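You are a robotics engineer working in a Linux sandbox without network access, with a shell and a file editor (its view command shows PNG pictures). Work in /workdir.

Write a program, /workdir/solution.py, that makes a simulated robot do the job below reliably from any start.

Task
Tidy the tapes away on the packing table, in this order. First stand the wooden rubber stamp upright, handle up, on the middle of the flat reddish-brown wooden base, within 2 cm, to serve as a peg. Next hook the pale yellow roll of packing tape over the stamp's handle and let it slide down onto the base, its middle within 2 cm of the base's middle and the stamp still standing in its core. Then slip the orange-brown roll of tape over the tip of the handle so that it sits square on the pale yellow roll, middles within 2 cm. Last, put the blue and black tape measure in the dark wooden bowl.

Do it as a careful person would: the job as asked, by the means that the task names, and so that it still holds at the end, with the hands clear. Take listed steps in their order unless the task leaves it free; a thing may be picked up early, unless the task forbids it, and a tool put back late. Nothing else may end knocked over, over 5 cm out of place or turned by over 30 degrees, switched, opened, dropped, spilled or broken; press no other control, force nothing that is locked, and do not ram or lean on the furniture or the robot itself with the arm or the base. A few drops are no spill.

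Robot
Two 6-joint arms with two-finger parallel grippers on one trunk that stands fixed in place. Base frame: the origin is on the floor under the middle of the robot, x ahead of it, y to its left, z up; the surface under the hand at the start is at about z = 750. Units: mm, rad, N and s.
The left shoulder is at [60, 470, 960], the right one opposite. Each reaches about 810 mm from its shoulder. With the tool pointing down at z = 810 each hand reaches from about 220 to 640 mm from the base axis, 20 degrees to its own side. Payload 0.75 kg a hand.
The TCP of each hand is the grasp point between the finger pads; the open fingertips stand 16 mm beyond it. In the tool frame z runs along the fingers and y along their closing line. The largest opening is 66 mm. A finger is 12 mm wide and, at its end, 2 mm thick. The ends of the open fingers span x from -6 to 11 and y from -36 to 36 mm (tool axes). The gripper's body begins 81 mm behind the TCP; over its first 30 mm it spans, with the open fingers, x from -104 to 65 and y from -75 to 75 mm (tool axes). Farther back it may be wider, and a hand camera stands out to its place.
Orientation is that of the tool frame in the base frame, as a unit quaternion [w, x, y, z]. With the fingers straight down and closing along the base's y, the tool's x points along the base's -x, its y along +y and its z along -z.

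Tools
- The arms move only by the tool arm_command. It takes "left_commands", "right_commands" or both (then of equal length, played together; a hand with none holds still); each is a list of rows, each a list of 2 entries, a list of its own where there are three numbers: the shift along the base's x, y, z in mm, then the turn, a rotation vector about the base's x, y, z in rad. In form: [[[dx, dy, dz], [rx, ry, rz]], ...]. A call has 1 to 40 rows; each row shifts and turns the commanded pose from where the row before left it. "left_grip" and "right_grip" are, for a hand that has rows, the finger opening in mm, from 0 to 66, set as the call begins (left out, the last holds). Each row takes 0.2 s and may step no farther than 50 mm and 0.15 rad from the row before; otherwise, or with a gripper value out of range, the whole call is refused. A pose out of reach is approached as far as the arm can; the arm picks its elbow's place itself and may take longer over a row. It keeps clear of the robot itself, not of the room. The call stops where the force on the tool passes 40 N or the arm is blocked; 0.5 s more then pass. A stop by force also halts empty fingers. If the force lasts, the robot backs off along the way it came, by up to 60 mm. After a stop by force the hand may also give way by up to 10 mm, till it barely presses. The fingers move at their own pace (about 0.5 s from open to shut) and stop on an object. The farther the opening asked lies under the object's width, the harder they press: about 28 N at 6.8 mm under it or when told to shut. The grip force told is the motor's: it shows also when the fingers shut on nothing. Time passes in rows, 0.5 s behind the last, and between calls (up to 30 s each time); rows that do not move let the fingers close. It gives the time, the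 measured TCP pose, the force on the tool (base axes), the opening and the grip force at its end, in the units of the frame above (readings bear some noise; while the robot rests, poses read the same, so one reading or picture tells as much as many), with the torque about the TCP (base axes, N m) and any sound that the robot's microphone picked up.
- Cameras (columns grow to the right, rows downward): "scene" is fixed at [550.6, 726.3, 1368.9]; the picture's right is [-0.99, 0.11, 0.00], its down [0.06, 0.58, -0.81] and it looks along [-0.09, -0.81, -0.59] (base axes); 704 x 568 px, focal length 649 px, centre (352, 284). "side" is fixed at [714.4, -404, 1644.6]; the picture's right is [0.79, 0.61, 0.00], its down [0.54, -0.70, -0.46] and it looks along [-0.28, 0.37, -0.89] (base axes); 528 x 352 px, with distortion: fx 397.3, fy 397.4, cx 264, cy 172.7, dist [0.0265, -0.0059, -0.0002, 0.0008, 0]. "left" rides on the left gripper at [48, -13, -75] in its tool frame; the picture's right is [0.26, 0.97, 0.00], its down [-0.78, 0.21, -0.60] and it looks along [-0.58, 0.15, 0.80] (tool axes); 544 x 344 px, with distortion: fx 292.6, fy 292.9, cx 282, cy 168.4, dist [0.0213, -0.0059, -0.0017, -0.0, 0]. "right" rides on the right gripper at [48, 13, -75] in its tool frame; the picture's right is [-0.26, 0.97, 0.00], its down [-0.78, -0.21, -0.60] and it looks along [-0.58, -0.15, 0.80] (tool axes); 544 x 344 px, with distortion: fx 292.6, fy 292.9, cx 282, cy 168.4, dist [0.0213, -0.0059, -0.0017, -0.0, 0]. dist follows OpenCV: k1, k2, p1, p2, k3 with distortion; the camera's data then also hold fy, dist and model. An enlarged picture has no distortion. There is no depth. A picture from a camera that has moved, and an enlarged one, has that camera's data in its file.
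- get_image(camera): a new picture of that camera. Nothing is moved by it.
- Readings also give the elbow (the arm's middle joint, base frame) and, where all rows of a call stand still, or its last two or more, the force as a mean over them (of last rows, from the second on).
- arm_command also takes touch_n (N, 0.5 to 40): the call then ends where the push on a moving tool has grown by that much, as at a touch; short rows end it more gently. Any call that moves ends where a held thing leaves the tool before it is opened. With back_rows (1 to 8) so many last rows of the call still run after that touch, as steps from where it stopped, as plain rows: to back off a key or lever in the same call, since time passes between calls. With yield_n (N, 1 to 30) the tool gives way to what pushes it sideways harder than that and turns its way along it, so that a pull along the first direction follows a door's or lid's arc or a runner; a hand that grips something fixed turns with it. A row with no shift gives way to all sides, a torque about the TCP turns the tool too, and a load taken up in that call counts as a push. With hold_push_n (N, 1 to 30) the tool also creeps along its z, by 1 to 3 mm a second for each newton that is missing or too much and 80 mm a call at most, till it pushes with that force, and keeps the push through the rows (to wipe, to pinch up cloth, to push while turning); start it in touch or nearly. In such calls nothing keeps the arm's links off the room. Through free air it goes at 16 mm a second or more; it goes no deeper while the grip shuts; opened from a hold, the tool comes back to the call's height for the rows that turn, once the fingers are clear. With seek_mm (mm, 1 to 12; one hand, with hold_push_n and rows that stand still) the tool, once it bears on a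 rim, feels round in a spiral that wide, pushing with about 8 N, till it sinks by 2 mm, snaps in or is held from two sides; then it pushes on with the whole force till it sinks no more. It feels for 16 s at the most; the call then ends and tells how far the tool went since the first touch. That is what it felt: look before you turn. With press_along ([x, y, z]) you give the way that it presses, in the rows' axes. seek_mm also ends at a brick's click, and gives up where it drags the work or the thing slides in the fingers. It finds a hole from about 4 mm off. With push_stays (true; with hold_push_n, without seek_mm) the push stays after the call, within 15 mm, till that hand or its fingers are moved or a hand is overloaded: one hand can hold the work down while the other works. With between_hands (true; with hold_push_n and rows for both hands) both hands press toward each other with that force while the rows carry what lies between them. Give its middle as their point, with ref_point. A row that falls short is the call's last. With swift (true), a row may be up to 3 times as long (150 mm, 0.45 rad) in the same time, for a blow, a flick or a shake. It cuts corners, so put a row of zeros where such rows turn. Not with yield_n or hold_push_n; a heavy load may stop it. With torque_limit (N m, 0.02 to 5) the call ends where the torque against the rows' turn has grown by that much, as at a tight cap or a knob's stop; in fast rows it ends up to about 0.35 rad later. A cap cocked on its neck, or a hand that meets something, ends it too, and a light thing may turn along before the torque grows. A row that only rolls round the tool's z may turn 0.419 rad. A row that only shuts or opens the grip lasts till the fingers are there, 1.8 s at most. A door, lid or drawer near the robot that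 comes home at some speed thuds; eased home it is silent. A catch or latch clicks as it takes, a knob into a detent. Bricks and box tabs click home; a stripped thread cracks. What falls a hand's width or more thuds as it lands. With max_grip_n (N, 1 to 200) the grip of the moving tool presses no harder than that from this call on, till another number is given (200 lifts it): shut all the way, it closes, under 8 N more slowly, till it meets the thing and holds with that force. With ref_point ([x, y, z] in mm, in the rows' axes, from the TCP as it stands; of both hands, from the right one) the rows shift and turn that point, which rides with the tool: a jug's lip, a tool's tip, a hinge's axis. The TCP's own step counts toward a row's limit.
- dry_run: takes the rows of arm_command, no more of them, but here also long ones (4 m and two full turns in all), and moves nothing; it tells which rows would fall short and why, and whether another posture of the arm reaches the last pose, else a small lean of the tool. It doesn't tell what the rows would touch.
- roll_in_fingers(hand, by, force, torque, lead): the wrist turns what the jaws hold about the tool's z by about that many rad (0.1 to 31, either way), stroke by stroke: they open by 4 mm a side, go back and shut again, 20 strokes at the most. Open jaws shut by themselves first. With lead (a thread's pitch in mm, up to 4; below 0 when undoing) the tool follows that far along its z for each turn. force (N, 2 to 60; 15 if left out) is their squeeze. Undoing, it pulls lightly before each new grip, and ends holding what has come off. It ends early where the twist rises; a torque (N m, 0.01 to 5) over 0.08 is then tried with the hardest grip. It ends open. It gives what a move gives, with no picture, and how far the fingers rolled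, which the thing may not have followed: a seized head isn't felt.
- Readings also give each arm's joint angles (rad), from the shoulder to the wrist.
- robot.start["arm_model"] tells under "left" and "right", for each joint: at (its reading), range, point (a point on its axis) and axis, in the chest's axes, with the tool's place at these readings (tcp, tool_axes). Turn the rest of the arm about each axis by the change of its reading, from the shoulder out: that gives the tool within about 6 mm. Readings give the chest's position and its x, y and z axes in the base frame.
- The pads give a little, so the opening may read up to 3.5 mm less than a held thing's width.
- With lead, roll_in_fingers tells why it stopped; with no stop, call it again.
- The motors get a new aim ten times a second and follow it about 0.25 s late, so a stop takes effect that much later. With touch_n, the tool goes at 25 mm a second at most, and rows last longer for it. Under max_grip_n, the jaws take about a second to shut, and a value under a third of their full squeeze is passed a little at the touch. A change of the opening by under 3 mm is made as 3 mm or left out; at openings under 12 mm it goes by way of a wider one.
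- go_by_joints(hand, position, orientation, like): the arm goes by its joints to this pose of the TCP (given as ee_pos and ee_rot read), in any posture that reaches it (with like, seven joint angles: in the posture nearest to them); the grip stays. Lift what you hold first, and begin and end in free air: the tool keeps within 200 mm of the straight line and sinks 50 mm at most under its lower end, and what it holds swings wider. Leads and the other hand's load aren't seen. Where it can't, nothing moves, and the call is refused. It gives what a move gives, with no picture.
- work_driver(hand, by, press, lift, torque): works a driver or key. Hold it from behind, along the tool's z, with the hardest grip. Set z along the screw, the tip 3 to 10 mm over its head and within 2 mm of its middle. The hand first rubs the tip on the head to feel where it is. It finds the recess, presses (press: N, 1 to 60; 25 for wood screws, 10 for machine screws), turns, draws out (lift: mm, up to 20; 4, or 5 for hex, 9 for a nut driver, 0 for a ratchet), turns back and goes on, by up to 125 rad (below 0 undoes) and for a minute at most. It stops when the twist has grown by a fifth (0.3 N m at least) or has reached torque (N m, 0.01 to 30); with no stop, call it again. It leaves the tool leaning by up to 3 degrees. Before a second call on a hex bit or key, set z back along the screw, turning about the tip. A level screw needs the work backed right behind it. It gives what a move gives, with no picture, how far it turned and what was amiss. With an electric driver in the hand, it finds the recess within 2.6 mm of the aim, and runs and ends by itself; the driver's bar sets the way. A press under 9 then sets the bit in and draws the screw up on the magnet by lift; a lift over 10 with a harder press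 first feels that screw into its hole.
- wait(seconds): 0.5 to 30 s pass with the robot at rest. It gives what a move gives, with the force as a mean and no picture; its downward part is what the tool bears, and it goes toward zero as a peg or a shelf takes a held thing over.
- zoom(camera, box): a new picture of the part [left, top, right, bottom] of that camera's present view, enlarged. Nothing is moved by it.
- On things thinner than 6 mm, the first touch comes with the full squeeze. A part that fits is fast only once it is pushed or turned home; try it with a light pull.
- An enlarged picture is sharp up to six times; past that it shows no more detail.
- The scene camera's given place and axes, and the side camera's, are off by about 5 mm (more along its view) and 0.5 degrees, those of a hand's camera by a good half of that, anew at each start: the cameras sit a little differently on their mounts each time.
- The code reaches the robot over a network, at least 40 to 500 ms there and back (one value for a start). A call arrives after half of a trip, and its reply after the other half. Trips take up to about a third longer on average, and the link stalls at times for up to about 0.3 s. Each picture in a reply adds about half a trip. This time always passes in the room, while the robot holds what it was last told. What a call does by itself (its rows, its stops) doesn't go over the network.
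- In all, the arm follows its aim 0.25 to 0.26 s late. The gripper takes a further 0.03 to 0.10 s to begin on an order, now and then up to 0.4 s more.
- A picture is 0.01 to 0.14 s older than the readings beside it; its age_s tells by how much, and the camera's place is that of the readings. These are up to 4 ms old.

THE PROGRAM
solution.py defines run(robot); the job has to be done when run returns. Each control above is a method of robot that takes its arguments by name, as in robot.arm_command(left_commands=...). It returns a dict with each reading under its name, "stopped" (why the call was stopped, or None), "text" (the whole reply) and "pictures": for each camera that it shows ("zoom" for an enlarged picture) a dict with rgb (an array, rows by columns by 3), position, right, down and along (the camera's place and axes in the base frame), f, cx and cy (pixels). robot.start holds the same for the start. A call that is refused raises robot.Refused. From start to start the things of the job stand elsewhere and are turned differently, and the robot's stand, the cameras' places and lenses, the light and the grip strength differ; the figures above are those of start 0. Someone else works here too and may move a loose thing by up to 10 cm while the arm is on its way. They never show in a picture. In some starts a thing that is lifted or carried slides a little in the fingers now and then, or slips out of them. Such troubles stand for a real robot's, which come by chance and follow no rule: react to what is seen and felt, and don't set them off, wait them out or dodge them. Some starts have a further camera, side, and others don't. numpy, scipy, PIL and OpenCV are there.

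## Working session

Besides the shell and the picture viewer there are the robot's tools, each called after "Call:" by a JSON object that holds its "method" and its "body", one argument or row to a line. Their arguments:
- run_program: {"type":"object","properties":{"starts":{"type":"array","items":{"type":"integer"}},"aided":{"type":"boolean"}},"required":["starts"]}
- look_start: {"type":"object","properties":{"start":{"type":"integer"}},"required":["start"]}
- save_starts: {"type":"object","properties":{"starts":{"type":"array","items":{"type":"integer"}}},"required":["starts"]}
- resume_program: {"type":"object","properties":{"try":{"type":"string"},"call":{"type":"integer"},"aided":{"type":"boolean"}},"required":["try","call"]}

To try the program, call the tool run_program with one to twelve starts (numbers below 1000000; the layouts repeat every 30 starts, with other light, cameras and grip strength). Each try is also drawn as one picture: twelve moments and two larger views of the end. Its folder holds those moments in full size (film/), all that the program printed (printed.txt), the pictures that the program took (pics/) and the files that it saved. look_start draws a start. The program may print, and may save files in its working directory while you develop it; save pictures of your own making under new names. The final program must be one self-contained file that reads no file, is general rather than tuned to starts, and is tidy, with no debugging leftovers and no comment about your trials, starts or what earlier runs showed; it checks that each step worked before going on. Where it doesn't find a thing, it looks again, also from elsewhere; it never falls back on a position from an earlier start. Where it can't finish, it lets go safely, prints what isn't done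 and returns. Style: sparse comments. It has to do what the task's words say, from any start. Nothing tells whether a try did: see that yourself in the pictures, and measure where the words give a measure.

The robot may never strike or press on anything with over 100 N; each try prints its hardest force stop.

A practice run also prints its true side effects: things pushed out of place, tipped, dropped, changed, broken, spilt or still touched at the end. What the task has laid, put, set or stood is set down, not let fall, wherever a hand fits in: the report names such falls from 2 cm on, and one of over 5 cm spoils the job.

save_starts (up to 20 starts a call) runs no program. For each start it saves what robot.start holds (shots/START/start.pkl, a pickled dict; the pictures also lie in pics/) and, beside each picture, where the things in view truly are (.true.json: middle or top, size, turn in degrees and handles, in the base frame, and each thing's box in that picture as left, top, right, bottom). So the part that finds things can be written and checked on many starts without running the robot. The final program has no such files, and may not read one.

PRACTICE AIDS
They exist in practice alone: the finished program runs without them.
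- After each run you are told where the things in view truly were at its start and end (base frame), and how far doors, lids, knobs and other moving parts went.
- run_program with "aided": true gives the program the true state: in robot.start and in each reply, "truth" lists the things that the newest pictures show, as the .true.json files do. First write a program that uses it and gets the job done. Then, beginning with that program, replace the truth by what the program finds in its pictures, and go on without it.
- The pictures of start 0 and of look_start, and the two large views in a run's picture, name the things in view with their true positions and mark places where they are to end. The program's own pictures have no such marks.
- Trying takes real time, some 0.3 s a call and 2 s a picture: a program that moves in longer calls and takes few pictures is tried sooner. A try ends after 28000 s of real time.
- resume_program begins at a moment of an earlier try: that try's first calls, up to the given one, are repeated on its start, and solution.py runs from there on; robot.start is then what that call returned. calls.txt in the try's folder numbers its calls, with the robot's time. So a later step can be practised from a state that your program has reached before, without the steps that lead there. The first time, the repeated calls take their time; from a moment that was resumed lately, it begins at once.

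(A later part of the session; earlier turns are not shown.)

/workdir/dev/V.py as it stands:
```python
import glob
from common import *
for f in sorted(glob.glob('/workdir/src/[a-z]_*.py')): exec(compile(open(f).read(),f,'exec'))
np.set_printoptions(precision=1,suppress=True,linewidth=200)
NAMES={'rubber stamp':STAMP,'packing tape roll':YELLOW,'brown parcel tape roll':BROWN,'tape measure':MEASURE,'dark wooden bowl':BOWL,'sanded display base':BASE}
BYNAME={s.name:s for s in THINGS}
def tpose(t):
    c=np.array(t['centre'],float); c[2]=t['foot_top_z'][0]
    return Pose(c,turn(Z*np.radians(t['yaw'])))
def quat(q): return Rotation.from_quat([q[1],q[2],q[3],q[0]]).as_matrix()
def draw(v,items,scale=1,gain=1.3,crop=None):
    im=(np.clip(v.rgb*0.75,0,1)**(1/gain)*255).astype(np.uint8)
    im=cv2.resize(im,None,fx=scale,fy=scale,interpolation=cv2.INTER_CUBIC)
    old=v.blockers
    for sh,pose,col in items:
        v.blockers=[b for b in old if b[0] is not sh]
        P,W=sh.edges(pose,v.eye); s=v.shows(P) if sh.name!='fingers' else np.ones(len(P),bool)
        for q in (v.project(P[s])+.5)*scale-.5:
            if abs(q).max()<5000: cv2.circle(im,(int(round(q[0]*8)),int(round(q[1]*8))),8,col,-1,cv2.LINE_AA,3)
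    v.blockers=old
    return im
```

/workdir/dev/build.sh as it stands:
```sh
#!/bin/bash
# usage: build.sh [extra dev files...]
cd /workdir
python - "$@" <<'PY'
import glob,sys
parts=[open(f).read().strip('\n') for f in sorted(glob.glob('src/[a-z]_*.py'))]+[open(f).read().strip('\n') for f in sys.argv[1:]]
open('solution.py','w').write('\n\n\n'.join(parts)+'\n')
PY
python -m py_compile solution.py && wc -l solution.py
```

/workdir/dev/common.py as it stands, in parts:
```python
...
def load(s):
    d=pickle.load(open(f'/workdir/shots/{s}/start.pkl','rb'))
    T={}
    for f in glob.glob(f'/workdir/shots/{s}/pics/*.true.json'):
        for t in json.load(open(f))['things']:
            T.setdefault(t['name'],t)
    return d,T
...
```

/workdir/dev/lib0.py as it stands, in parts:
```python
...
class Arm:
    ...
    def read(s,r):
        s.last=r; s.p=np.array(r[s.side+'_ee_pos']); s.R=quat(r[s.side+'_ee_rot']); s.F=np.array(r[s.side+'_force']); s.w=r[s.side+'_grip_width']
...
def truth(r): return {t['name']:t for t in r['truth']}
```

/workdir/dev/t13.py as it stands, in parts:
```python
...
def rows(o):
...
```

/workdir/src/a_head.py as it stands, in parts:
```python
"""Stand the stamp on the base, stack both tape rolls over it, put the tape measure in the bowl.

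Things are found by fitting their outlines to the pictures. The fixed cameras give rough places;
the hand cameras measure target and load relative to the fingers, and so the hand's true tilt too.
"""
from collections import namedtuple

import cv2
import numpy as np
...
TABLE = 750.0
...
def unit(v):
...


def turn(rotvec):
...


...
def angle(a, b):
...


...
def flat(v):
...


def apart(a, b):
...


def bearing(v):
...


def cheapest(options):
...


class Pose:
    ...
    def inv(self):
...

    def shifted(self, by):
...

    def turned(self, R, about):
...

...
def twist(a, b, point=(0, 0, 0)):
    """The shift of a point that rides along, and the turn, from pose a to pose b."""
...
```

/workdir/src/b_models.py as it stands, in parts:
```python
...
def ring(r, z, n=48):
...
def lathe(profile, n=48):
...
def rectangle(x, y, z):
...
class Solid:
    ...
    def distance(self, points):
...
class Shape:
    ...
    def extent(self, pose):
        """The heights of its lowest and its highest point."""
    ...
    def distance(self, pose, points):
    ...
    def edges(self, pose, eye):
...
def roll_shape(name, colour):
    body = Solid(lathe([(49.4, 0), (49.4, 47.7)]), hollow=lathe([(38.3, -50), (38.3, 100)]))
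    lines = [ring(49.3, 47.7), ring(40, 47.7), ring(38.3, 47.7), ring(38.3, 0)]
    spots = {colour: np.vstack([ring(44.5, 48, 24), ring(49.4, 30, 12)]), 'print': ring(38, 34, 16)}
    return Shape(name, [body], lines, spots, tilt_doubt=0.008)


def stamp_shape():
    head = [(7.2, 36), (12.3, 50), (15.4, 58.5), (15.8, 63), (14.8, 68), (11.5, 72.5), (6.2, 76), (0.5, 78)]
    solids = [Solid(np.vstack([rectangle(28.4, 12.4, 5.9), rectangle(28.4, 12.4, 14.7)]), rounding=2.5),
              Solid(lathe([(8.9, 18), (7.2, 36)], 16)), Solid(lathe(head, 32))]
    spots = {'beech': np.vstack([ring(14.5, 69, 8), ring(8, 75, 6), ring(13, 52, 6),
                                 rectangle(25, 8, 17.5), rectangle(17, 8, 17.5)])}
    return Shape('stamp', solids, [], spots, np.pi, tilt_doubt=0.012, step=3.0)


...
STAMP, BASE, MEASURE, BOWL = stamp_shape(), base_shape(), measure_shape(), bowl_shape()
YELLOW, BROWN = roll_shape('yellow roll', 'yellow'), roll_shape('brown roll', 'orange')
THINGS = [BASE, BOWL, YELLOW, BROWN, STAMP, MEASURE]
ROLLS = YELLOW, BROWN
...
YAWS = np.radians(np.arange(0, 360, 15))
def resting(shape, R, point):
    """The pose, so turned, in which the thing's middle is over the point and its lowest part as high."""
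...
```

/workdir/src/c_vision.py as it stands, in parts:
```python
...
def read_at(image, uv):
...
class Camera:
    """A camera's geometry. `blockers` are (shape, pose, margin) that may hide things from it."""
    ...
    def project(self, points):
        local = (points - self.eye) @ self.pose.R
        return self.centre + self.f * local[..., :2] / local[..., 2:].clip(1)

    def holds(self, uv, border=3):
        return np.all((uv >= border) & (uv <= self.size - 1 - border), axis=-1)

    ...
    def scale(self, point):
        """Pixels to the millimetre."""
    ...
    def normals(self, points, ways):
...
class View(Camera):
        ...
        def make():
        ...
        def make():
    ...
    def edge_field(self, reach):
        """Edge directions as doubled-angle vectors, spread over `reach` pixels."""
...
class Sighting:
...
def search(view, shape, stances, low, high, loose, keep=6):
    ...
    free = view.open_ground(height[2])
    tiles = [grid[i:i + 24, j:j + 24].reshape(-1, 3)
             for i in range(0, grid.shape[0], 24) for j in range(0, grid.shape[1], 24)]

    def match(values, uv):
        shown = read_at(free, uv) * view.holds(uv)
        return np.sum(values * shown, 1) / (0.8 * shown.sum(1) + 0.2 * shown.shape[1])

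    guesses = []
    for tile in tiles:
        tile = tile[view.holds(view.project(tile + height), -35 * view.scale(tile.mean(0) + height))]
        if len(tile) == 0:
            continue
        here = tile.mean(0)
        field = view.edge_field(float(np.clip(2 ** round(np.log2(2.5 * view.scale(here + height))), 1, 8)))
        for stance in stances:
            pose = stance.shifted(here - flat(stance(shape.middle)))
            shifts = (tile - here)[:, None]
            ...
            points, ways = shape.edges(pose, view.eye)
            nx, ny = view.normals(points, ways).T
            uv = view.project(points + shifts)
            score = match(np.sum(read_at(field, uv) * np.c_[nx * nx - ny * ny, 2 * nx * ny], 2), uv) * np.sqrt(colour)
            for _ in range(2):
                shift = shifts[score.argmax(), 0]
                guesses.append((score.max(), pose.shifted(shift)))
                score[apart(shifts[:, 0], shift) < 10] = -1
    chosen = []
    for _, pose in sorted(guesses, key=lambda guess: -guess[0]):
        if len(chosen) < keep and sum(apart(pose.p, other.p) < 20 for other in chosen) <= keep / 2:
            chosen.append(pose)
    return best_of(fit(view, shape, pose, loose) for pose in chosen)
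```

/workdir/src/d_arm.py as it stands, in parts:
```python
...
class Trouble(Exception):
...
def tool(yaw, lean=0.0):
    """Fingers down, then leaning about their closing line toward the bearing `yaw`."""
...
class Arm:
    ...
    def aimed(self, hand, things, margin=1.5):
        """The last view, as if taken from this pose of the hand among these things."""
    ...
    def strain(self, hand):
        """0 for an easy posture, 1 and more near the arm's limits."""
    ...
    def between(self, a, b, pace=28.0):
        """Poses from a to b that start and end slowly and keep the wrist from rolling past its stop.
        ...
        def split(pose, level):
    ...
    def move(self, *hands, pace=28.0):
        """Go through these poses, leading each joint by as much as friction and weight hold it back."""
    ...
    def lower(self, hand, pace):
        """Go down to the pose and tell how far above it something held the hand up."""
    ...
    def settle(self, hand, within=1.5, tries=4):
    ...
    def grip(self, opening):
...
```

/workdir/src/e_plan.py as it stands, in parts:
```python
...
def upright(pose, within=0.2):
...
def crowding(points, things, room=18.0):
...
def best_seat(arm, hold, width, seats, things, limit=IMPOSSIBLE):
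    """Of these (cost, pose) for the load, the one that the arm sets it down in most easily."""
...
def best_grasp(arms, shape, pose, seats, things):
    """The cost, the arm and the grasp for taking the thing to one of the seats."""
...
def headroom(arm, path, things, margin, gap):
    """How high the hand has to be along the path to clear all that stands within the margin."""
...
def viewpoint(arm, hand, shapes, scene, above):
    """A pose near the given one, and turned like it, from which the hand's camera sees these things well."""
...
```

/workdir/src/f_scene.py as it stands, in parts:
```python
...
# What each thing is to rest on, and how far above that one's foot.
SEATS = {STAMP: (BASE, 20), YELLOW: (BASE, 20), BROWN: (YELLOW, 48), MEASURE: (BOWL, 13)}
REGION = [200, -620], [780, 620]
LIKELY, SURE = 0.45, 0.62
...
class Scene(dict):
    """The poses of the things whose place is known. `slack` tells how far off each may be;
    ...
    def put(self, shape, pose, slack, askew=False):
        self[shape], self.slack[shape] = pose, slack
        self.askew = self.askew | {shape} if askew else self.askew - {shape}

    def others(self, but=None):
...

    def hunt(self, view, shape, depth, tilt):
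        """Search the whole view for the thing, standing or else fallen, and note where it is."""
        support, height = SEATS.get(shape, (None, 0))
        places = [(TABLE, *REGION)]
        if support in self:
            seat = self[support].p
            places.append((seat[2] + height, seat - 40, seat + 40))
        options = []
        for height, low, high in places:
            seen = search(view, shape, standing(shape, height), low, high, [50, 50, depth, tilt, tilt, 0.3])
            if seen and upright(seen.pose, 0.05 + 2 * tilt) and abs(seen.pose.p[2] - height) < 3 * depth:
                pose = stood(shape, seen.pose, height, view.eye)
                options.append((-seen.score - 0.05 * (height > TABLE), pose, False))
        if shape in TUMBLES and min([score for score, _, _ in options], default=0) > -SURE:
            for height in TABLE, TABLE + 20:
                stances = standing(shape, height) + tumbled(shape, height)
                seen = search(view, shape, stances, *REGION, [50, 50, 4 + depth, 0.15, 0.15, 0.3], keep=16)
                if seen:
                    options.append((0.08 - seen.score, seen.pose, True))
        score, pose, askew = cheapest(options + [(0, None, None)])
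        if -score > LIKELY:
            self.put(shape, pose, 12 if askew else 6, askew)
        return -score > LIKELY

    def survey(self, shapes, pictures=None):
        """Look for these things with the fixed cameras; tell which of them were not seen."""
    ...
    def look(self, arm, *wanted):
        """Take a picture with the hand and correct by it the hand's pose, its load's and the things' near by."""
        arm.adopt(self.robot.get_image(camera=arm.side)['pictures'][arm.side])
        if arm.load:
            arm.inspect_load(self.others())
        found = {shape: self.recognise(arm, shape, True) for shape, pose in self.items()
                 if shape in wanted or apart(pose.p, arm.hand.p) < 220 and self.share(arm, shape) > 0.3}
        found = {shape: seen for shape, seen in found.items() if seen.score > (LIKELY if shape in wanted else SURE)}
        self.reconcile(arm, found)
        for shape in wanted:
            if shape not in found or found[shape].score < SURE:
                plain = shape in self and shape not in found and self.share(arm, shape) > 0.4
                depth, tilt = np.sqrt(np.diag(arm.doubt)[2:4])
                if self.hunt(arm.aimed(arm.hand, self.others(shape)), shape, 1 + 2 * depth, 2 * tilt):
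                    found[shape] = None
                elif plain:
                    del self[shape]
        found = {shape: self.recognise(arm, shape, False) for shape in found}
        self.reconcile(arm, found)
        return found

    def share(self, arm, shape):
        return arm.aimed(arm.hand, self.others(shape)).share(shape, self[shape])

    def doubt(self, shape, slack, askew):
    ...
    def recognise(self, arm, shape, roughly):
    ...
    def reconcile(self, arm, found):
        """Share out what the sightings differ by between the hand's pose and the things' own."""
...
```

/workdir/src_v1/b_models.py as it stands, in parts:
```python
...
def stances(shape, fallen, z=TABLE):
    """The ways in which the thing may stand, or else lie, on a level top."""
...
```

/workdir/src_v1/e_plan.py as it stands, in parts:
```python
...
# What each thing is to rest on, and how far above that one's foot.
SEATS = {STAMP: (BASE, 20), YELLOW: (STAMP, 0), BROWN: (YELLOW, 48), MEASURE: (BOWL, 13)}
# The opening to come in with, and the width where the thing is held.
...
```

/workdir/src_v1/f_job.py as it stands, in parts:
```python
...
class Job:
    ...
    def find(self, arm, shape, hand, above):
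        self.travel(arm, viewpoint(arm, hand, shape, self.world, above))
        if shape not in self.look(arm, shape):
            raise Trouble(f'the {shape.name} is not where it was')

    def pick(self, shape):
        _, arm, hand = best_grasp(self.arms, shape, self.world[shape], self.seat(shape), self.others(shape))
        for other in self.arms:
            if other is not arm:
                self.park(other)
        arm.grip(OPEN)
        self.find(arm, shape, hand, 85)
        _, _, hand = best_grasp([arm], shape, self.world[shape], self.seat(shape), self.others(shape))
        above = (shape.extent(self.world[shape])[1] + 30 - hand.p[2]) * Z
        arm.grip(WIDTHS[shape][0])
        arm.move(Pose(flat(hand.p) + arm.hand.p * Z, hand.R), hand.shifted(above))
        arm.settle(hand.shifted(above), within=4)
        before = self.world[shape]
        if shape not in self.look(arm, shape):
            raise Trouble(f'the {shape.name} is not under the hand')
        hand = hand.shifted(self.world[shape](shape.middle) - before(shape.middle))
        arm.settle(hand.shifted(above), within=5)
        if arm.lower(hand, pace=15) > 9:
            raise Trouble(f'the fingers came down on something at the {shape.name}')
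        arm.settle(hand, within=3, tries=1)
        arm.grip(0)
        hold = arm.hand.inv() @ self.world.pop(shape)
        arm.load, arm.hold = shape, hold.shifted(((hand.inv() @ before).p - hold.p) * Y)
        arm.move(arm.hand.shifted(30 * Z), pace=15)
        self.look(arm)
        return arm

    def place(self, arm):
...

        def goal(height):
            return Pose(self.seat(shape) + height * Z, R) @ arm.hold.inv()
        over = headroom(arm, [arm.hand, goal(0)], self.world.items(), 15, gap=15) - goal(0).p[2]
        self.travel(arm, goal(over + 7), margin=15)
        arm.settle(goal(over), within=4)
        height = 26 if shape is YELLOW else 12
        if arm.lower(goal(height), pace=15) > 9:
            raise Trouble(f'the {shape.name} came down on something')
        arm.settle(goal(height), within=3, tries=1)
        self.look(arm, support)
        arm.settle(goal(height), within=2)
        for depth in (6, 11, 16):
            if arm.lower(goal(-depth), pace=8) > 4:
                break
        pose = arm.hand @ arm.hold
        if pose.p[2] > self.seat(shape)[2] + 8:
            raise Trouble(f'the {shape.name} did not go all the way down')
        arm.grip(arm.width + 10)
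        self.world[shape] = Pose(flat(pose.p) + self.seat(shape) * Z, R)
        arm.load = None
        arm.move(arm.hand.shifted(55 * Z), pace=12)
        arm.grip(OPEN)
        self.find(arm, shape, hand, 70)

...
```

```bash
cd /workdir; python - <<'E'
p='src/f_scene.py'; s=open(p).read()
s=s.replace("YELLOW: (BASE, 20)","YELLOW: (STAMP, 0)")
s=s.replace("def hunt(self, view, shape, depth, tilt):","def hunt(self, view, shape, depth, tilt, least=LIKELY):")
s=s.replace('''        if -score > LIKELY:
            self.put(shape, pose, 12 if askew else 6, askew)
        return -score > LIKELY''','''        if -score > least:
            self.put(shape, pose, 12 if askew else 6, askew)
        return -score > least''')
i=s.index("        found = {shape: self.recognise(arm, shape, True)"); j=s.index("    def share(")
s=s[:i]+'''        near = {shape: self.recognise(arm, shape, True) for shape, pose in self.items()
                if shape in wanted or apart(pose.p, arm.hand.p) < 220 and self.share(arm, shape) > 0.3}
        sure = {shape: seen for shape, seen in near.items() if seen.score > SURE}
        self.reconcile(arm, sure)
        found = {shape: self.recognise(arm, shape, False) for shape in sure}
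        for shape in (shape for shape in wanted if shape not in sure):
            score = near[shape].score if shape in near else 0
            depth, tilt = 2 * np.sqrt(np.diag(arm.doubt)[2:4])
            view = arm.aimed(arm.hand, self.others(shape))
            if self.hunt(view, shape, 1 + depth, tilt, max(score + 0.05, LIKELY)) or score > LIKELY:
                found[shape] = self.recognise(arm, shape, True)
            elif shape in self and self.share(arm, shape) > 0.4:
                del self[shape]
        self.reconcile(arm, found)
        return found

'''+s[j:]
open(p,'w').write(s)
p='src/b_models.py'; s=open(p).read()
s=s.replace("THINGS = [BASE, BOWL, YELLOW, BROWN, STAMP, MEASURE]","THINGS = [BASE, BOWL, STAMP, YELLOW, BROWN, MEASURE]")
open(p,'w').write(s)
E
cat > src/g_job.py <<'E'

# ---------------------------------------------------------------- the job

STEPS = {STAMP: 'stand the stamp on the base', YELLOW: 'hook the yellow roll over the stamp',
         BROWN: 'set the brown roll on the yellow one', MEASURE: 'put the tape measure in the bowl'}
SEAT_ROOM = lathe([(r, z) for r in (15, 35, 52) for z in (10, 35)], 24)


class Stuck(Exception):
    pass


def pile_under(shape):
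    return [SEATS[shape][0]] + pile_under(SEATS[shape][0]) if shape in SEATS else []


class Job:
    def __init__(self, robot):
        self.robot, self.scene = robot, Scene(robot)
        self.arms = [Arm(robot, side) for side in ('left', 'right')]
        self.arm, self.setbacks, self.checked = None, 0, False
        self.searches, self.last_views = {}, {}
        self.scene.survey(THINGS, robot.start['pictures'])
        self.bare_spots = [pose.p for shape, pose in self.scene.items() if shape in SEATS]

    # -- what is to be done

    def seat(self, shape):
        support, height = SEATS[shape]
        return self.scene[support].p + height * Z

    def done(self, shape):
        if any(thing not in self.scene for thing in [shape] + pile_under(shape)):
            return False
        pose, seat = self.scene[shape], self.seat(shape)
        if shape is MEASURE:
            return apart(pose(shape.middle), seat) < 30 and pose(shape.middle)[2] < seat[2] + 50
        if shape is YELLOW and apart(pose.p, self.scene[BASE].p) > 17:
            return False
        return upright(pose, 0.1) and abs(pose.p[2] - seat[2]) < 8 and apart(pose.p, seat) < 14

    def errand(self):
        """The thing to move next, and whether it may go to its seat or has to make way."""
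        for i, shape in enumerate(SEATS):
            if not self.done(shape):
                crowd = [other for other in list(SEATS)[i:] if other in self.scene
                         and other.distance(self.scene[other], SEAT_ROOM + self.seat(shape)).min() < 2]
                if set(crowd) <= {shape}:
                    return shape, True
                return max(crowd, key=lambda other: other.extent(self.scene[other])[1]), False
        return None, False

    def seats(self, shape):
        return [(0, Pose(self.seat(shape), turn(yaw * Z))) for yaw in YAWS]

    def stopovers(self, shape, pose):
        """Free places on the table for the thing, each with the cost of taking it on from there."""
        things = self.scene.others(shape)
        spots = [(np.hypot(x, y) / 40, spot + [x, y, 0]) for spot in self.bare_spots
                 for x in (-40, 0, 40) for y in (-80, -40, 0, 40, 80) if spot[0] + x > 290]
        spots = sorted(((cost + crowding(SEAT_ROOM + spot + 5 * Z, things, 45) + apart(spot, pose.p) / 150, spot)
                        for cost, spot in spots), key=lambda option: option[0])
        towards = cheapest([(cost + apart(spot, self.seat(shape)) / 40, spot) for cost, spot in spots])[1]
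        turns = [turn(yaw * Z) for yaw in YAWS[::2]]
        if not upright(pose, 1.0):
            turns += [R @ pose.R for R in turns]
        options = []
        for spot in spots[0][1], towards:
            for stop in (resting(shape, R, flat(spot) + TABLE * Z) for R in turns):
                onward = best_grasp(self.arms, shape, stop, self.seats(shape), things)[0]
                options.append((onward / 2, stop))
        return options

    # -- moving about

    def travel(self, arm, goal, margin=110):
        if margin > 50:
            for other in self.arms:
                if other is not arm and other is self.arm:
                    self.park(other)
        self.arm, start = arm, arm.hand
        unknown = len(self.scene) + bool(arm.load) < len(THINGS)
        height = headroom(arm, [start] + arm.between(start, goal), self.scene.others(), margin, 28 + 60 * unknown)
        if start.p[2] < height - 8:
            arm.move(start.shifted((height - start.p[2]) * Z))
        over = goal.shifted(max(height - goal.p[2], 0) * Z)
        arm.move(over)
        arm.settle(over, within=6, tries=1)
        if over.p[2] > goal.p[2] + 3:
            arm.move(goal)

    def park(self, arm):
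        if np.linalg.norm(arm.hand.p - arm.home.p) > 50:
            self.travel(arm, arm.home)

    def take_turn(self, arm):
        for other in self.arms:
            if other is not arm:
                self.park(other)

    def view(self, arm, hand, above, shapes):
        self.travel(arm, viewpoint(arm, hand, shapes, self.scene, above))

    def confirm(self, arm, shapes, within):
        """Look at the things, and go on only if they are seen where they were."""
        before = {shape: self.scene[shape] for shape in shapes}
        found = self.scene.look(arm, *[shape for shape in shapes if self.scene.share(arm, shape) > 0.15])
        for shape, pose in before.items():
            if shape not in self.scene or np.linalg.norm(twist(pose, self.scene[shape], shape.middle)[:3]) > within:
                raise Trouble(f'the {shape.name} is not where it was')
        if not set(shapes) & set(found) and self.setbacks < 2:
            raise Trouble(f'the {shapes[0].name} could not be made out')

    def searching(self, shape):
        """Ever more thorough ways to look for a thing; each yields whether it has shown it."""
        if self.arm:
            yield shape in self.scene.look(self.arm, shape)
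        yield not self.scene.survey([shape])
        for arm in self.arms:
            self.park(arm)
        yield not self.scene.survey([shape])
        for arm in sorted(self.arms, key=lambda arm: arm is not self.arm, reverse=False):
            self.take_turn(arm)
            side = np.sign(arm.shoulder[1])
            for x, y in (260, 380), (260, 200), (260, 20), (400, 60), (420, 240), (420, 420):
                spot = np.array([x, side * y, 1010])
                self.travel(arm, Pose(spot, tool(bearing(spot - arm.shoulder) / 2)))
                yield shape in self.scene.look(arm, shape)

    # -- handling

    def pick(self, shape, seats):
        """Take the thing so that it can go to one of the seats; False if no grasp will do."""
        scene = self.scene
        _, arm, grasp = best_grasp(self.arms, shape, scene[shape], seats, scene.others(shape))
        if not grasp:
            return False
        self.take_turn(arm)
        arm.grip(OPEN)
        self.view(arm, scene[shape] @ grasp.hand, 85, [shape])
        self.confirm(arm, [shape], 35)
        self.searches.pop(shape, None)
        pose = scene[shape]
        grasp = best_grasp([arm], shape, pose, seats, scene.others(shape))[2]
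        if not grasp:
            raise Trouble(f'the {shape.name} lies otherwise than it seemed')
        hand = pose @ grasp.hand
        back = pose.up if shape in ROLLS else unit(Z - hand.R[:, 1] * hand.R[2, 1])
        back = back * (np.max((pose(shape.corners) - hand.p) @ back) + 30)
        arm.grip(grasp.opening)
        self.travel(arm, hand.shifted(back), margin=15)
        self.confirm(arm, [shape], 12)
        hand = hand.shifted(twist(pose, scene[shape], shape.middle)[:3])
        arm.settle(hand.shifted(back), within=5)
        if arm.lower(hand, pace=15) > 9:
            raise Trouble(f'the fingers came down on something at the {shape.name}')
        arm.settle(hand, within=3, tries=1)
        arm.grip(0)
        if abs(arm.width - grasp.width) > 6:
            raise Trouble(f'the fingers did not close on the {shape.name}')
        hold = arm.hand.inv() @ scene.pop(shape)
        # Closing draws the thing between the pads, and turns a roll square to them.
        drawn = (grasp.hand.inv()(shape.middle) - hold(shape.middle)) * (X + Y if shape in ROLLS else Y)
        arm.load, arm.hold, self.setbacks = shape, hold.shifted(drawn), 0
        arm.move(arm.hand.shifted(30 * Z), pace=15)
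        scene.look(arm)
        return True

    def hook(self, arm, seat):
        """Bring the roll down tilted. Its low side passes the stamp's block with room to spare and
        then closes in on it, which leaves the high side the whole play of the core."""
        def goal(along, ahead, height, tip):
            foot = self.scene[STAMP].p + ahead * along + height * Z
            return Pose(foot, seat.R).turned(turn(tip * np.cross(Z, along)), foot + 31 * along) @ arm.hold.inv()

        finger = unit(flat((seat @ arm.hold.inv()).p - seat.p))
        ends = [way * unit(flat(self.scene[STAMP].R[:, 0])) for way in (1, -1)]
        along = min(ends, key=lambda end: arm.strain(goal(end, 0, 8, 0.25)) + 8 * max(-end @ finger, 0) ** 2)
        if arm.lower(goal(along, 4, 32, 0.25), pace=15) > 9:
            raise Trouble('the yellow roll came down on the handle')
        self.confirm(arm, [STAMP], 10)
        arm.settle(goal(along, 4, 28, 0.25), within=3)
        arm.lower(goal(along, 4, 8, 0.25), pace=8)
        arm.settle(goal(along, 4, 8, 0.25), within=3, tries=1)
        arm.move(goal(along, -2, 8, 0.25), goal(along, -4, 6, 0), pace=8)
        return Pose(self.scene[STAMP].p - 3 * along, seat.R)

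    def place(self, arm, seats, pile=()):
        """Set the load down on one of the seats, which rest on the pile; False if none can be reached."""
        shape, scene = arm.load, self.scene
        seat = best_seat(arm, arm.hold, arm.width, seats, scene.others())[1]
        if not seat:
            return False
        anchors = [scene[thing].p for thing in pile[:1]]

        def goal(height):
            moved = sum(scene[thing].p - was for thing, was in zip(pile, anchors))
            return seat.shifted(moved + height * Z) @ arm.hold.inv()

        if pile:
            self.view(arm, goal(0), 40, pile[:1])
            self.confirm(arm, pile, 30)
        over = headroom(arm, [goal(0)], scene.others(), 15, 18) - goal(0).p[2]
        self.travel(arm, goal(over), margin=15 if pile else 110)
        if pile:
            self.confirm(arm, pile, 12)
        else:
            scene.look(arm)
        arm.settle(goal(over), within=4)
        if shape is YELLOW and pile:
            seat, anchors = self.hook(arm, seat), []
        else:
            if arm.lower(goal(10), pace=12) > 9:
                raise Trouble(f'the {shape.name} came down on something')
            scene.look(arm)
            arm.settle(goal(10), within=3, tries=1)
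        for depth in 6, 11, 16:
            if arm.lower(goal(-depth), pace=8) > 4:
                break
        short = arm.hand.p[2] - goal(0).p[2]
        if short > (15 if shape is MEASURE else 9):
            raise Trouble(f'the {shape.name} did not go all the way down')
        hand = arm.hand
        scene.put(shape, Pose(flat((hand @ arm.hold).p) + seat.p * Z, seat.R), 3, shape is MEASURE or not upright(seat))
        arm.load = None
        arm.grip(arm.width + 9)
        arm.move(arm.hand.shifted(55 * Z), pace=12)
        self.last_views[shape] = arm, hand
        self.inspect(shape)
        return True

    def inspect(self, shape):
        arm, hand = self.last_views[shape]
        shapes = [thing for thing in [shape] + pile_under(shape)
                  if thing in self.scene and apart(self.scene[thing].p, hand.p) < 100]
        self.take_turn(arm)
        arm.grip(OPEN)
        self.view(arm, hand, 70, shapes)
        self.scene.look(arm, *[thing for thing in shapes if self.scene.share(arm, thing) > 0.15])

    def recover(self):
        arm = self.arm
        if arm.load and arm.width < SHUT:
            arm.load = None
        if not arm.load and arm.width < 50:
            arm.grip(arm.width + 12)
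        low = headroom(arm, [arm.hand], self.scene.others(), 30, 40) - arm.hand.p[2]
        if low > 5:
            arm.move(arm.hand.shifted(low * Z), pace=15)

    # -- the whole

    def step(self):
        """Make one move toward the end; True once there is none left to make."""
        held = self.arm and self.arm.load
        for shape in THINGS:
            if shape not in self.scene and shape is not held:
                if not any(self.searches.setdefault(shape, self.searching(shape))):
                    raise Stuck(f'the {shape.name} is nowhere to be seen')
        shape, clear = self.errand()
        if not shape:
            return self.finish()
        self.checked, stops = False, None
        if not held and not (clear and self.pick(shape, self.seats(shape))):
            stops = self.stopovers(shape, self.scene[shape])
            if not self.pick(shape, stops):
                raise Stuck(f'the {shape.name} cannot be grasped where it lies')
        arm = self.arm
        if clear and arm.load is shape and self.setbacks < 4 and self.place(arm, self.seats(shape), pile_under(shape)):
            return False
        if not self.place(arm, stops or self.stopovers(arm.load, arm.hand @ arm.hold)):
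            raise Stuck(f'there is no place for the {arm.load.name}')
        return False

    def finish(self):
        """With the hands clear, let the fixed cameras check all; where they doubt, look closely once more."""
        for arm in self.arms:
            self.park(arm)
        if self.checked:
            return True
        self.checked, known = True, self.scene
        self.scene = copy(known)
        unseen = self.scene.survey(THINGS)
        doubtful = [shape for shape in SEATS if not self.done(shape) or shape in unseen and shape is not STAMP]
        self.scene = known
        for shape in {MEASURE if shape is MEASURE else BROWN for shape in doubtful} & set(self.last_views):
            self.inspect(shape)
        return not doubtful

    def work(self):
        troubled = False
        for _ in range(40):
            try:
                if troubled and self.arm:
                    self.recover()
                troubled = False
                if self.step():
                    return
            except (Trouble, self.robot.Refused) as trouble:
                print(f'Trying again: {trouble}.')
                troubled, self.setbacks = True, self.setbacks + 1
        raise Stuck('too much has gone wrong')


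def run(robot):
    job = Job(robot)
    try:
        job.work()
    except Stuck as reason:
        print(f'Giving up: {reason}.')
    left = [step for shape, step in STEPS.items() if not job.done(shape)]
    print('Not done: ' + '; '.join(left) + '.' if left else 'All done.')
E
python - <<'E'
p='/workdir/src/a_head.py'; s=open(p).read()
s=s.replace('from collections import namedtuple\n','from collections import namedtuple\nfrom copy import copy\n')
open(p,'w').write(s)
p='/workdir/src/g_job.py'; s=open(p).read()
s=s.replace('''        if margin > 50:
            for other in self.arms:
                if other is not arm and other is self.arm:
                    self.park(other)
''','').replace(", reverse=False","")
open(p,'w').write(s)
p='/workdir/src/f_scene.py'; s=open(p).read()
s=s.replace('''        self[shape], self.slack[shape] = pose, slack
''','''        self[shape], self.slack = pose, {**self.slack, shape: slack}
''')
open(p,'w').write(s)
E
cat > dev/x_debug.py <<'E'
import pickle as _pk, traceback as _tb, time as _time
_NAMES={'rubber stamp':'stamp','packing tape roll':'yellow roll','brown parcel tape roll':'brown roll','tape measure':'tape measure','dark wooden bowl':'bowl','sanded display base':'base'}
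_SPY=None
class _Spy:
    def __init__(s,robot):
        s._r=robot; s.start=robot.start; s.Refused=robot.Refused; s.n=0; s.out=open('log.txt','w'); s.truth={}; s.pics=[]; s.last=robot.start; s.pic=None; s.held=None; s.notes=[]
        s._truth(robot.start)
    def say(s,*a): print('%03d'%s.n,*a,file=s.out,flush=True)
    def _truth(s,r):
        for t in r.get('truth') or []:
            if t['name'] in _NAMES and 'centre' in t:
                n=_NAMES[t['name']]; old=s.truth.get(n); s.truth[n]=t
                if old and (np.linalg.norm(np.array(old['centre'])-t['centre'])>1.5 or abs(old['tilt']-t['tilt'])>1): s.say('TRUE',n[:5],[int(c) for c in t['centre']],'yaw',int(t['yaw']),'tilt',t['tilt'],'foot',int(t['foot_top_z'][0]))
    def __getattr__(s,name):
        f=getattr(s._r,name)
        def g(**k):
            r=f(**k); s.n+=1
            if 't' in r: s.last=r
            if name=='arm_command':
                side='left' if 'left_commands' in k else 'right'; rows=np.array(k[side+'_commands'])
                s.say('mv',side[0],len(rows),rows[:,0].sum(0).round(0).astype(int),'->',np.array(r[side+'_ee_pos']),'F',np.round(r[side+'_force']).astype(int),'w',r[side+'_grip_width'],r['stopped'] or '',*[l for l in r['text'].split('\n') if 'sound' in l or 'heard' in l or 'short' in l])
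            if r.get('pictures'): s.pic=list(r['pictures'].values())[0]
            s._truth(r)
            return r
        return g
def _wrap(cls,name,after=None,before=None,quiet=False):
    f=getattr(cls,name)
    def g(self,*a,**k):
        spy=_SPY; r=None
        if not quiet: spy.say(name.upper(),*[getattr(x,'name',getattr(x,'side','')) for x in a if hasattr(x,'name') or hasattr(x,'side')])
        pre=before(self,*a) if before else None
        try:
            r=f(self,*a,**k); return r
        except (Trouble,Stuck) as e:
            if not hasattr(e,'told'): spy.say('TROUBLE',e); e.told=1
            raise
        finally:
            if after: after(self,spy,r,pre,*a)
    setattr(cls,name,g)
def _tup(p): return (p.p.copy(),p.R.copy())
def _state(sc,arm=None,*wanted):
    d=dict(world={s.name:_tup(p) for s,p in sc.items()},slack={s.name:v for s,v in sc.slack.items()},askew=[s.name for s in sc.askew])
    if isinstance(arm,Arm): d.update(side=arm.side,reading=_tup(arm.reading),offset=arm.offset.copy(),tilt=arm.tilt.copy(),doubt=arm.doubt.copy(),mount=_tup(arm.mount),mount_score=arm.mount_score,width=arm.width,load=arm.load and arm.load.name,hold=arm.load and _tup(arm.hold),wanted=[s.name for s in wanted])
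    return d
def _after_look(sc,spy,found,pre,arm,*a):
    found=found or {}
    txt=' '.join('%s%s %.2f/%.2f/%.2f'%(s.name[:5],'~' if s in sc.askew else '',g.outline,g.colour,g.in_view) for s,g in found.items())
    miss=' '.join('NO-'+s.name[:5] for s in a if s not in found)
    spy.say('#%d'%len(spy.pics),txt,miss,'| dtilt',np.degrees(arm.tilt-pre['tilt']),'doff',arm.offset-pre['offset'])
    if arm.load:
        P=arm.hand@arm.hold; h=spy.held
        txt='load %s d %s tilt %.1f %.2f/%.2f/%.2f'%(arm.hold(arm.load.middle),arm.hold(arm.load.middle)-Pose(*pre['hold'])(arm.load.middle),np.degrees(angle(P.up,Z)),h.outline,h.colour,h.in_view)
        sup=SEATS[arm.load][0]
        if set(pile_under(arm.load))&set(found) and sup in sc and sup.name in spy.truth and arm.load.name in spy.truth:
            est=P(arm.load.middle)-sc[sup](sup.middle); tru=np.array(spy.truth[arm.load.name]['centre'])-spy.truth[sup.name]['centre']
            txt+=' REL dist %.0f err %s true tilt %d'%(apart(est,0*Z),(est-tru)@turn(bearing(arm.hand.R[:,1])*Z),spy.truth[arm.load.name]['tilt'])
        spy.say(txt)
    spy.pics.append(dict(n=spy.n,pic=spy.pic,pre=pre,side=arm.side,cam=_tup(arm.hand@arm.mount),hand=_tup(arm.hand),width=arm.width,world={s.name:_tup(p) for s,p in sc.items()},found=[s.name for s in found],load=(arm.load.name,_tup(arm.hand@arm.hold)) if arm.load else None,truth=dict(spy.truth)))
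def _world(sc): return ['%s%s %s'%(s.name[:5],'~%.0f'%np.degrees(angle(p.up,Z)) if s in sc.askew else '',p(s.middle).round(0).astype(int)) for s,p in sc.items()]
def _after_survey(sc,spy,r,pre,*a):
    spy.say('#%d world'%len(spy.pics),*_world(sc),'missing',[s.name for s in r or []])
    pic=a[1]['scene'] if len(a)>1 else spy.pic
    spy.pics.append(dict(n=spy.n,pic=pic,pre=pre,side=None,cam=_tup(Camera(pic).pose),hand=_tup(Pose()),width=None,world={s.name:_tup(p) for s,p in sc.items()},found=[s.name for s in a[0] if s not in (r or [])],load=None,truth=dict(spy.truth)))
def _after_load(arm,spy,r,*a): spy.held=r
_wrap(Scene,'look',_after_look,_state,True); _wrap(Scene,'survey',_after_survey,_state,True); _wrap(Arm,'inspect_load',_after_load,None,True)
_wrap(Scene,'hunt',lambda sc,spy,r,pre,view,s,*a: spy.n and spy.say('hunt',s.name[:5],r,*[w for w in _world(sc) if w.startswith(s.name[:5])]),None,True)
_wrap(Job,'inspect',lambda job,spy,*a: spy.say('world',*_world(job.scene)))
for _n in ('pick','place','hook','recover','finish','stopovers'): _wrap(Job,_n)
_wrap(Job,'step',quiet=True)
_run=run
def run(robot):
    global _SPY
    np.set_printoptions(precision=1,suppress=True,linewidth=200)
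    _SPY=spy=_Spy(robot); t0=_time.process_time()
    try: _run(spy)
    except Exception: spy.say(_tb.format_exc()); print('CRASH',_tb.format_exc().strip().split('\n')[-1][-150:])
    spy.say('cpu %.0f'%(_time.process_time()-t0))
    _pk.dump(spy.pics,open('log.pkl','wb'))
E
cat > dev/lg.sh <<'E'
#!/bin/bash
# lg.sh run start from to [-v pattern]
awk -v a=${3:-0} -v b=${4:-9999} '$1+0>=a && $1+0<=b' /workdir/runs/$1_start$2/log.txt | sed -e 's/  */ /g' -e 's/\[ /[/g' | cut -c1-190
E
dev/build.sh dev/x_debug.py; cd dev; cat > t2.py <<'E'
from V import *
import time,json
class R: pass
worst=0
for s in range(int(sys.argv[1]),int(sys.argv[2])):
    st=pickle.load(open('/workdir/shots/%d/start.pkl'%s,'rb')); r=R(); r.start=st
    t0=time.time(); sc=Scene(r); miss=sc.survey(THINGS,st['pictures'])
    T=json.load(open(glob.glob('/workdir/shots/%d/pics/*scene.true.json'%s)[0])); T=T if isinstance(T,list) else T.get('things',T)
    T={NAMES[t['name']]:t for t in T if t['name'] in NAMES and 'centre' in t}
    e={k.name:apart(sc[k](k.middle),np.array(T[k]['centre'])) for k in sc if k in T}
    if miss or sc.askew or max(e.values())>22: print(s,[m.name for m in miss],[m.name for m in sc.askew],e)
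    worst=max(worst,time.time()-t0)
print('worst time',worst)
E
(python t2.py 0 20 & python t2.py 20 40; wait)
```

```text
1346 solution.pyTraceback (most recent call last):
  File "/workdir/dev/t2.py", line 5, in <module>
    for s in range(int(sys.argv[1]),int(sys.argv[2])):
                       ^^^
NameError: name 'sys' is not defined. Did you forget to import 'sys'?
Traceback (most recent call last):
  File "/workdir/dev/t2.py", line 5, in <module>
    for s in range(int(sys.argv[1]),int(sys.argv[2])):
                       ^^^
NameError: name 'sys' is not defined. Did you forget to import 'sys'?
```

```bash
cd /workdir/dev; sed -i '1s/.*/import glob,sys,json,time/' V.py; (python t2.py 0 20 & python t2.py 20 40; wait)
```

```text
32 [] [] {'base': np.float64(15.300955724136143), 'bowl': np.float64(19.87770911340217), 'stamp': np.float64(9.437671693702827), 'yellow roll': np.float64(10.650631148354147), 'brown roll': np.float64(21.145691500103407), 'tape measure': np.float64(24.34147008576109)}
worst time 30.03877329826355
8 [] [] {'base': np.float64(13.06237475236438), 'stamp': np.float64(24.2100595883392), 'yellow roll': np.float64(17.46535731527828), 'brown roll': np.float64(9.01998053344), 'tape measure': np.float64(7.387327790458644)}
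9 [] [] {'base': np.float64(17.298937935505492), 'bowl': np.float64(21.676043841630992), 'stamp': np.float64(15.04287999492776), 'yellow roll': np.float64(15.508943406055009), 'brown roll': np.float64(19.235610565725874), 'tape measure': np.float64(22.506909736073247)}
12 [] [] {'base': np.float64(19.55638058436261), 'bowl': np.float64(17.389608798613114), 'stamp': np.float64(22.403767851880172), 'yellow roll': np.float64(19.16639805869031), 'brown roll': np.float64(18.619270615784544), 'tape measure': np.float64(16.361138279690877)}
worst time 30.014267683029175
```

```bash
cd /workdir; python - <<'E'
p='src/c_vision.py'; s=open(p).read()
i=s.index('    guesses = []\n    for tile in tiles:'); j=s.index('    chosen = []')
s=s[:i]+'''    def colours(tile, stance):
        pose = stance.shifted(tile[0] - flat(stance(shape.middle)))
        spots = {c: view.project(p + (tile - tile[0])[:, None]) for c, p in view.spots(shape, pose).items() if len(p)}
        likeness = [read_at(view.likeness(colour), uv) for colour, uv in spots.items()]
        return match(np.hstack(likeness), np.hstack(list(spots.values())))

    tiles = [tile[view.holds(view.project(tile + height), -35 * view.scale(tile[0] + height))] for tile in tiles]
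    tiles = [(np.max([colours(tile, s) for s in stances[::len(stances) // 5 + 1]], 0), tile) for tile in tiles if len(tile)]
    guesses = []
    for colour, tile in sorted(tiles, key=lambda t: -t[0].max())[:8]:
        tile = tile[colour > max(0.5 * colour.max(), 0.1)]
        if len(tile) == 0:
            continue
        here = tile.mean(0)
        field = view.edge_field(float(np.clip(2 ** round(np.log2(2.5 * view.scale(here + height))), 1, 8)))
        for stance in stances:
            pose = stance.shifted(here - flat(stance(shape.middle)))
            points, ways = shape.edges(pose, view.eye)
            nx, ny = view.normals(points, ways).T
            uv = view.project(points + (tile - here)[:, None])
            score = match(np.sum(read_at(field, uv) * np.c_[nx * nx - ny * ny, 2 * nx * ny], 2), uv)
            score *= np.sqrt(colours(tile, stance))
            for _ in range(2):
                spot = tile[score.argmax()]
                guesses.append((score.max(), pose.shifted(spot - here)))
                score[apart(tile, spot) < 10] = -1
'''+s[j:]
open(p,'w').write(s)
E
cd dev; export OMP_NUM_THREADS=1; (python t2.py 0 20 & python t2.py 20 40; wait) | cut -c1-120; python - <<'E'
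from V import *
import cProfile,pstats
class R: pass
st=pickle.load(open('/workdir/shots/3/start.pkl','rb')); r=R(); r.start=st; sc=Scene(r)
cProfile.run('sc.survey(THINGS,st["pictures"])','/tmp/p'); pstats.Stats('/tmp/p').sort_stats('tottime').print_stats(8)
E
```

```text
32 [] [] {'base': np.float64(15.300955724136143), 'bowl': np.float64(19.87770911340217), 'stamp': np.float64(9.437671693
Fri Dec 25 06:43:41 2026    /tmp/p

         1485130 function calls (1483613 primitive calls) in 6.787 seconds

   Ordered by: internal time
   List reduced from 272 to 8 due to restriction <8>

   ncalls  tottime  percall  cumtime  percall filename:lineno(function)
    75485    1.718    0.000    1.718    0.000 {method 'reduce' of 'numpy.ufunc' objects}
     7344    1.421    0.000    1.501    0.000 /workdir/src/c_vision.py:55(project)
     9439    0.656    0.000    0.976    0.000 /workdir/src/b_models.py:44(crossing)
     5551    0.481    0.000    0.481    0.000 {remap}
       10    0.398    0.040    6.771    0.677 /workdir/src/c_vision.py:211(search)
     3031    0.287    0.000    1.068    0.000 /workdir/src/c_vision.py:59(holds)
     1477    0.215    0.000    1.811    0.001 /workdir/src/c_vision.py:223(colours)

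Traceback (most recent call last):
  File "/workdir/dev/t2.py", line 7, in <module>
    t0=time.time(); sc=Scene(r); miss=sc.survey(THINGS,st['pictures'])
                                      ~~~~~~~~~^^^^^^^^^^^^^^^^^^^^^^^
  File "/workdir/src/f_scene.py", line 65, in survey
    if self.hunt(view, shape, 1, 0.005):
       ~~~~~~~~~^^^^^^^^^^^^^^^^^^^^^^^
  File "/workdir/src/f_scene.py", line 49, in hunt
    seen = search(view, shape, stances, *REGION, [50, 50, 4 + depth, 0.15, 0.15, 0.3], keep=16)
  File "/workdir/src/c_vision.py", line 244, in search
    score *= np.sqrt(colours(tile, stance))
                     ~~~~~~~^^^^^^^^^^^^^^
  File "/workdir/src/c_vision.py", line 227, in colours
    return match(np.hstack(likeness), np.hstack(list(spots.values())))
                 ~~~~~~~~~^^^^^^^^^^
ValueError: need at least one array to concatenate
Traceback (most recent call last):
  File "/workdir/dev/t2.py", line 7, in <module>
    t0=time.time(); sc=Scene(r); miss=sc.survey(THINGS,st['pictures'])
                                      ~~~~~~~~~^^^^^^^^^^^^^^^^^^^^^^^
  File "/workdir/src/f_scene.py", line 65, in survey
    if self.hunt(view, shape, 1, 0.005):
       ~~~~~~~~~^^^^^^^^^^^^^^^^^^^^^^^
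  File "/workdir/src/f_scene.py", line 49, in hunt
    seen = search(view, shape, stances, *REGION, [50, 50, 4 + depth, 0.15, 0.15, 0.3], keep=16)
  File "/workdir/src/c_vision.py", line 244, in search
    score *= np.sqrt(colours(tile, stance))
                     ~~~~~~~^^^^^^^^^^^^^^
  File "/workdir/src/c_vision.py", line 227, in colours
    return match(np.hstack(likeness), np.hstack(list(spots.values())))
                 ~~~~~~~~~^^^^^^^^^^
ValueError: need at least one array to concatenate
```

```bash
cd /workdir; python - <<'E'
p='src/c_vision.py'; s=open(p).read()
s=s.replace('''        return np.all((uv >= border) & (uv <= self.size - 1 - border), axis=-1)''','''        room = (self.size - 1) / 2
        return (abs(uv[..., 0] - room[0]) <= room[0] - border) & (abs(uv[..., 1] - room[1]) <= room[1] - border)''')
s=s.replace('''        local = (points - self.eye) @ self.pose.R
        return self.centre + self.f * local[..., :2] / local[..., 2:].clip(1)''','''        x, y, z = (self.pose.R.T @ points.reshape(-1, 3).T) - (self.eye @ self.pose.R)[:, None]
        z = np.maximum(z, 1)
        uv = np.c_[self.centre[0] + self.f[0] * x / z, self.centre[1] + self.f[1] * y / z]
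        return uv.reshape(points.shape[:-1] + (2,))''')
s=s.replace('''        spots = {c: view.project(p + (tile - tile[0])[:, None]) for c, p in view.spots(shape, pose).items() if len(p)}
        likeness = [read_at(view.likeness(colour), uv) for colour, uv in spots.items()]
''','''        spots = {c: view.project(p + (tile - tile[0])[:, None]) for c, p in view.spots(shape, pose).items() if len(p)}
        if not spots:
            return np.zeros(len(tile))
        likeness = [read_at(view.likeness(colour), uv) for colour, uv in spots.items()]
''')
open(p,'w').write(s)
p='src/b_models.py'; s=open(p).read()
s=s.replace("rectangle(25, 8, 17.5), rectangle(17, 8, 17.5)])}","rectangle(25, 8, 17.5), rectangle(17, 8, 17.5), rectangle(15, 15.2, 10)])}")
s=s.replace("np.vstack([ring(44.5, 48, 24), ring(49.4, 30, 12)])","np.vstack([ring(44.5, 48, 24), ring(49.4, 30, 12), ring(44.5, -0.3, 12)])")
open(p,'w').write(s)
E
cd dev; export OMP_NUM_THREADS=1; (python t2.py 0 20 & python t2.py 20 40; wait) | cut -c1-120
```

```text
23 [] ['stamp'] {'base': np.float64(3.7052597403463357), 'bowl': np.float64(4.616342892207555), 'stamp': np.float64(697.
29 [] [] {'base': np.float64(13.610859477274563), 'bowl': np.float64(9.759645254539354), 'stamp': np.float64(941.4409396
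32 [] [] {'base': np.float64(15.300955724132093), 'bowl': np.float64(19.87770911339457), 'stamp': np.float64(9.437671693
33 ['stamp'] [] {'base': np.float64(2.0044937479523433), 'bowl': np.float64(3.3338506437223496), 'yellow roll': np.float
36 [] ['tape measure', 'stamp'] {'base': np.float64(7.531830846048832), 'bowl': np.float64(5.543547632747608), 'yellow r
38 [] ['stamp'] {'base': np.float64(17.69508913258418), 'bowl': np.float64(16.274928086562927), 'stamp': np.float64(923.
worst time 34.866290807724
0 ['stamp'] [] {'base': np.float64(10.884658045712118), 'bowl': np.float64(7.710128297847079), 'yellow roll': np.float64
1 [] ['stamp'] {'base': np.float64(14.348640202121015), 'bowl': np.float64(10.341527949031562), 'stamp': np.float64(683.
5 ['stamp'] [] {'base': np.float64(11.249642518222048), 'bowl': np.float64(9.16048263611629), 'yellow roll': np.float64(
6 ['stamp'] [] {'base': np.float64(6.304178693875799), 'bowl': np.float64(3.940404245487138), 'yellow roll': np.float64(
8 [] ['stamp'] {'base': np.float64(13.062374752363377), 'yellow roll': np.float64(17.465357315260896), 'brown roll': np.
9 [] ['stamp'] {'base': np.float64(17.29893793550552), 'bowl': np.float64(21.676043841631213), 'stamp': np.float64(997.2
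11 ['stamp'] [] {'base': np.float64(8.51894566666331), 'bowl': np.float64(12.501596952182114), 'yellow roll': np.float64
12 [] ['stamp'] {'base': np.float64(19.556380584366114), 'bowl': np.float64(17.389608798613978), 'yellow roll': np.float
13 ['stamp'] [] {'base': np.float64(14.915386166242024), 'bowl': np.float64(10.35547243403622), 'yellow roll': np.float6
14 ['stamp'] [] {'base': np.float64(15.840375958112089), 'bowl': np.float64(13.946775437960728), 'yellow roll': np.float
16 ['stamp'] [] {'base': np.float64(7.726223771921171), 'bowl': np.float64(9.425468450744127), 'yellow roll': np.float64
worst time 19.017113208770752
```

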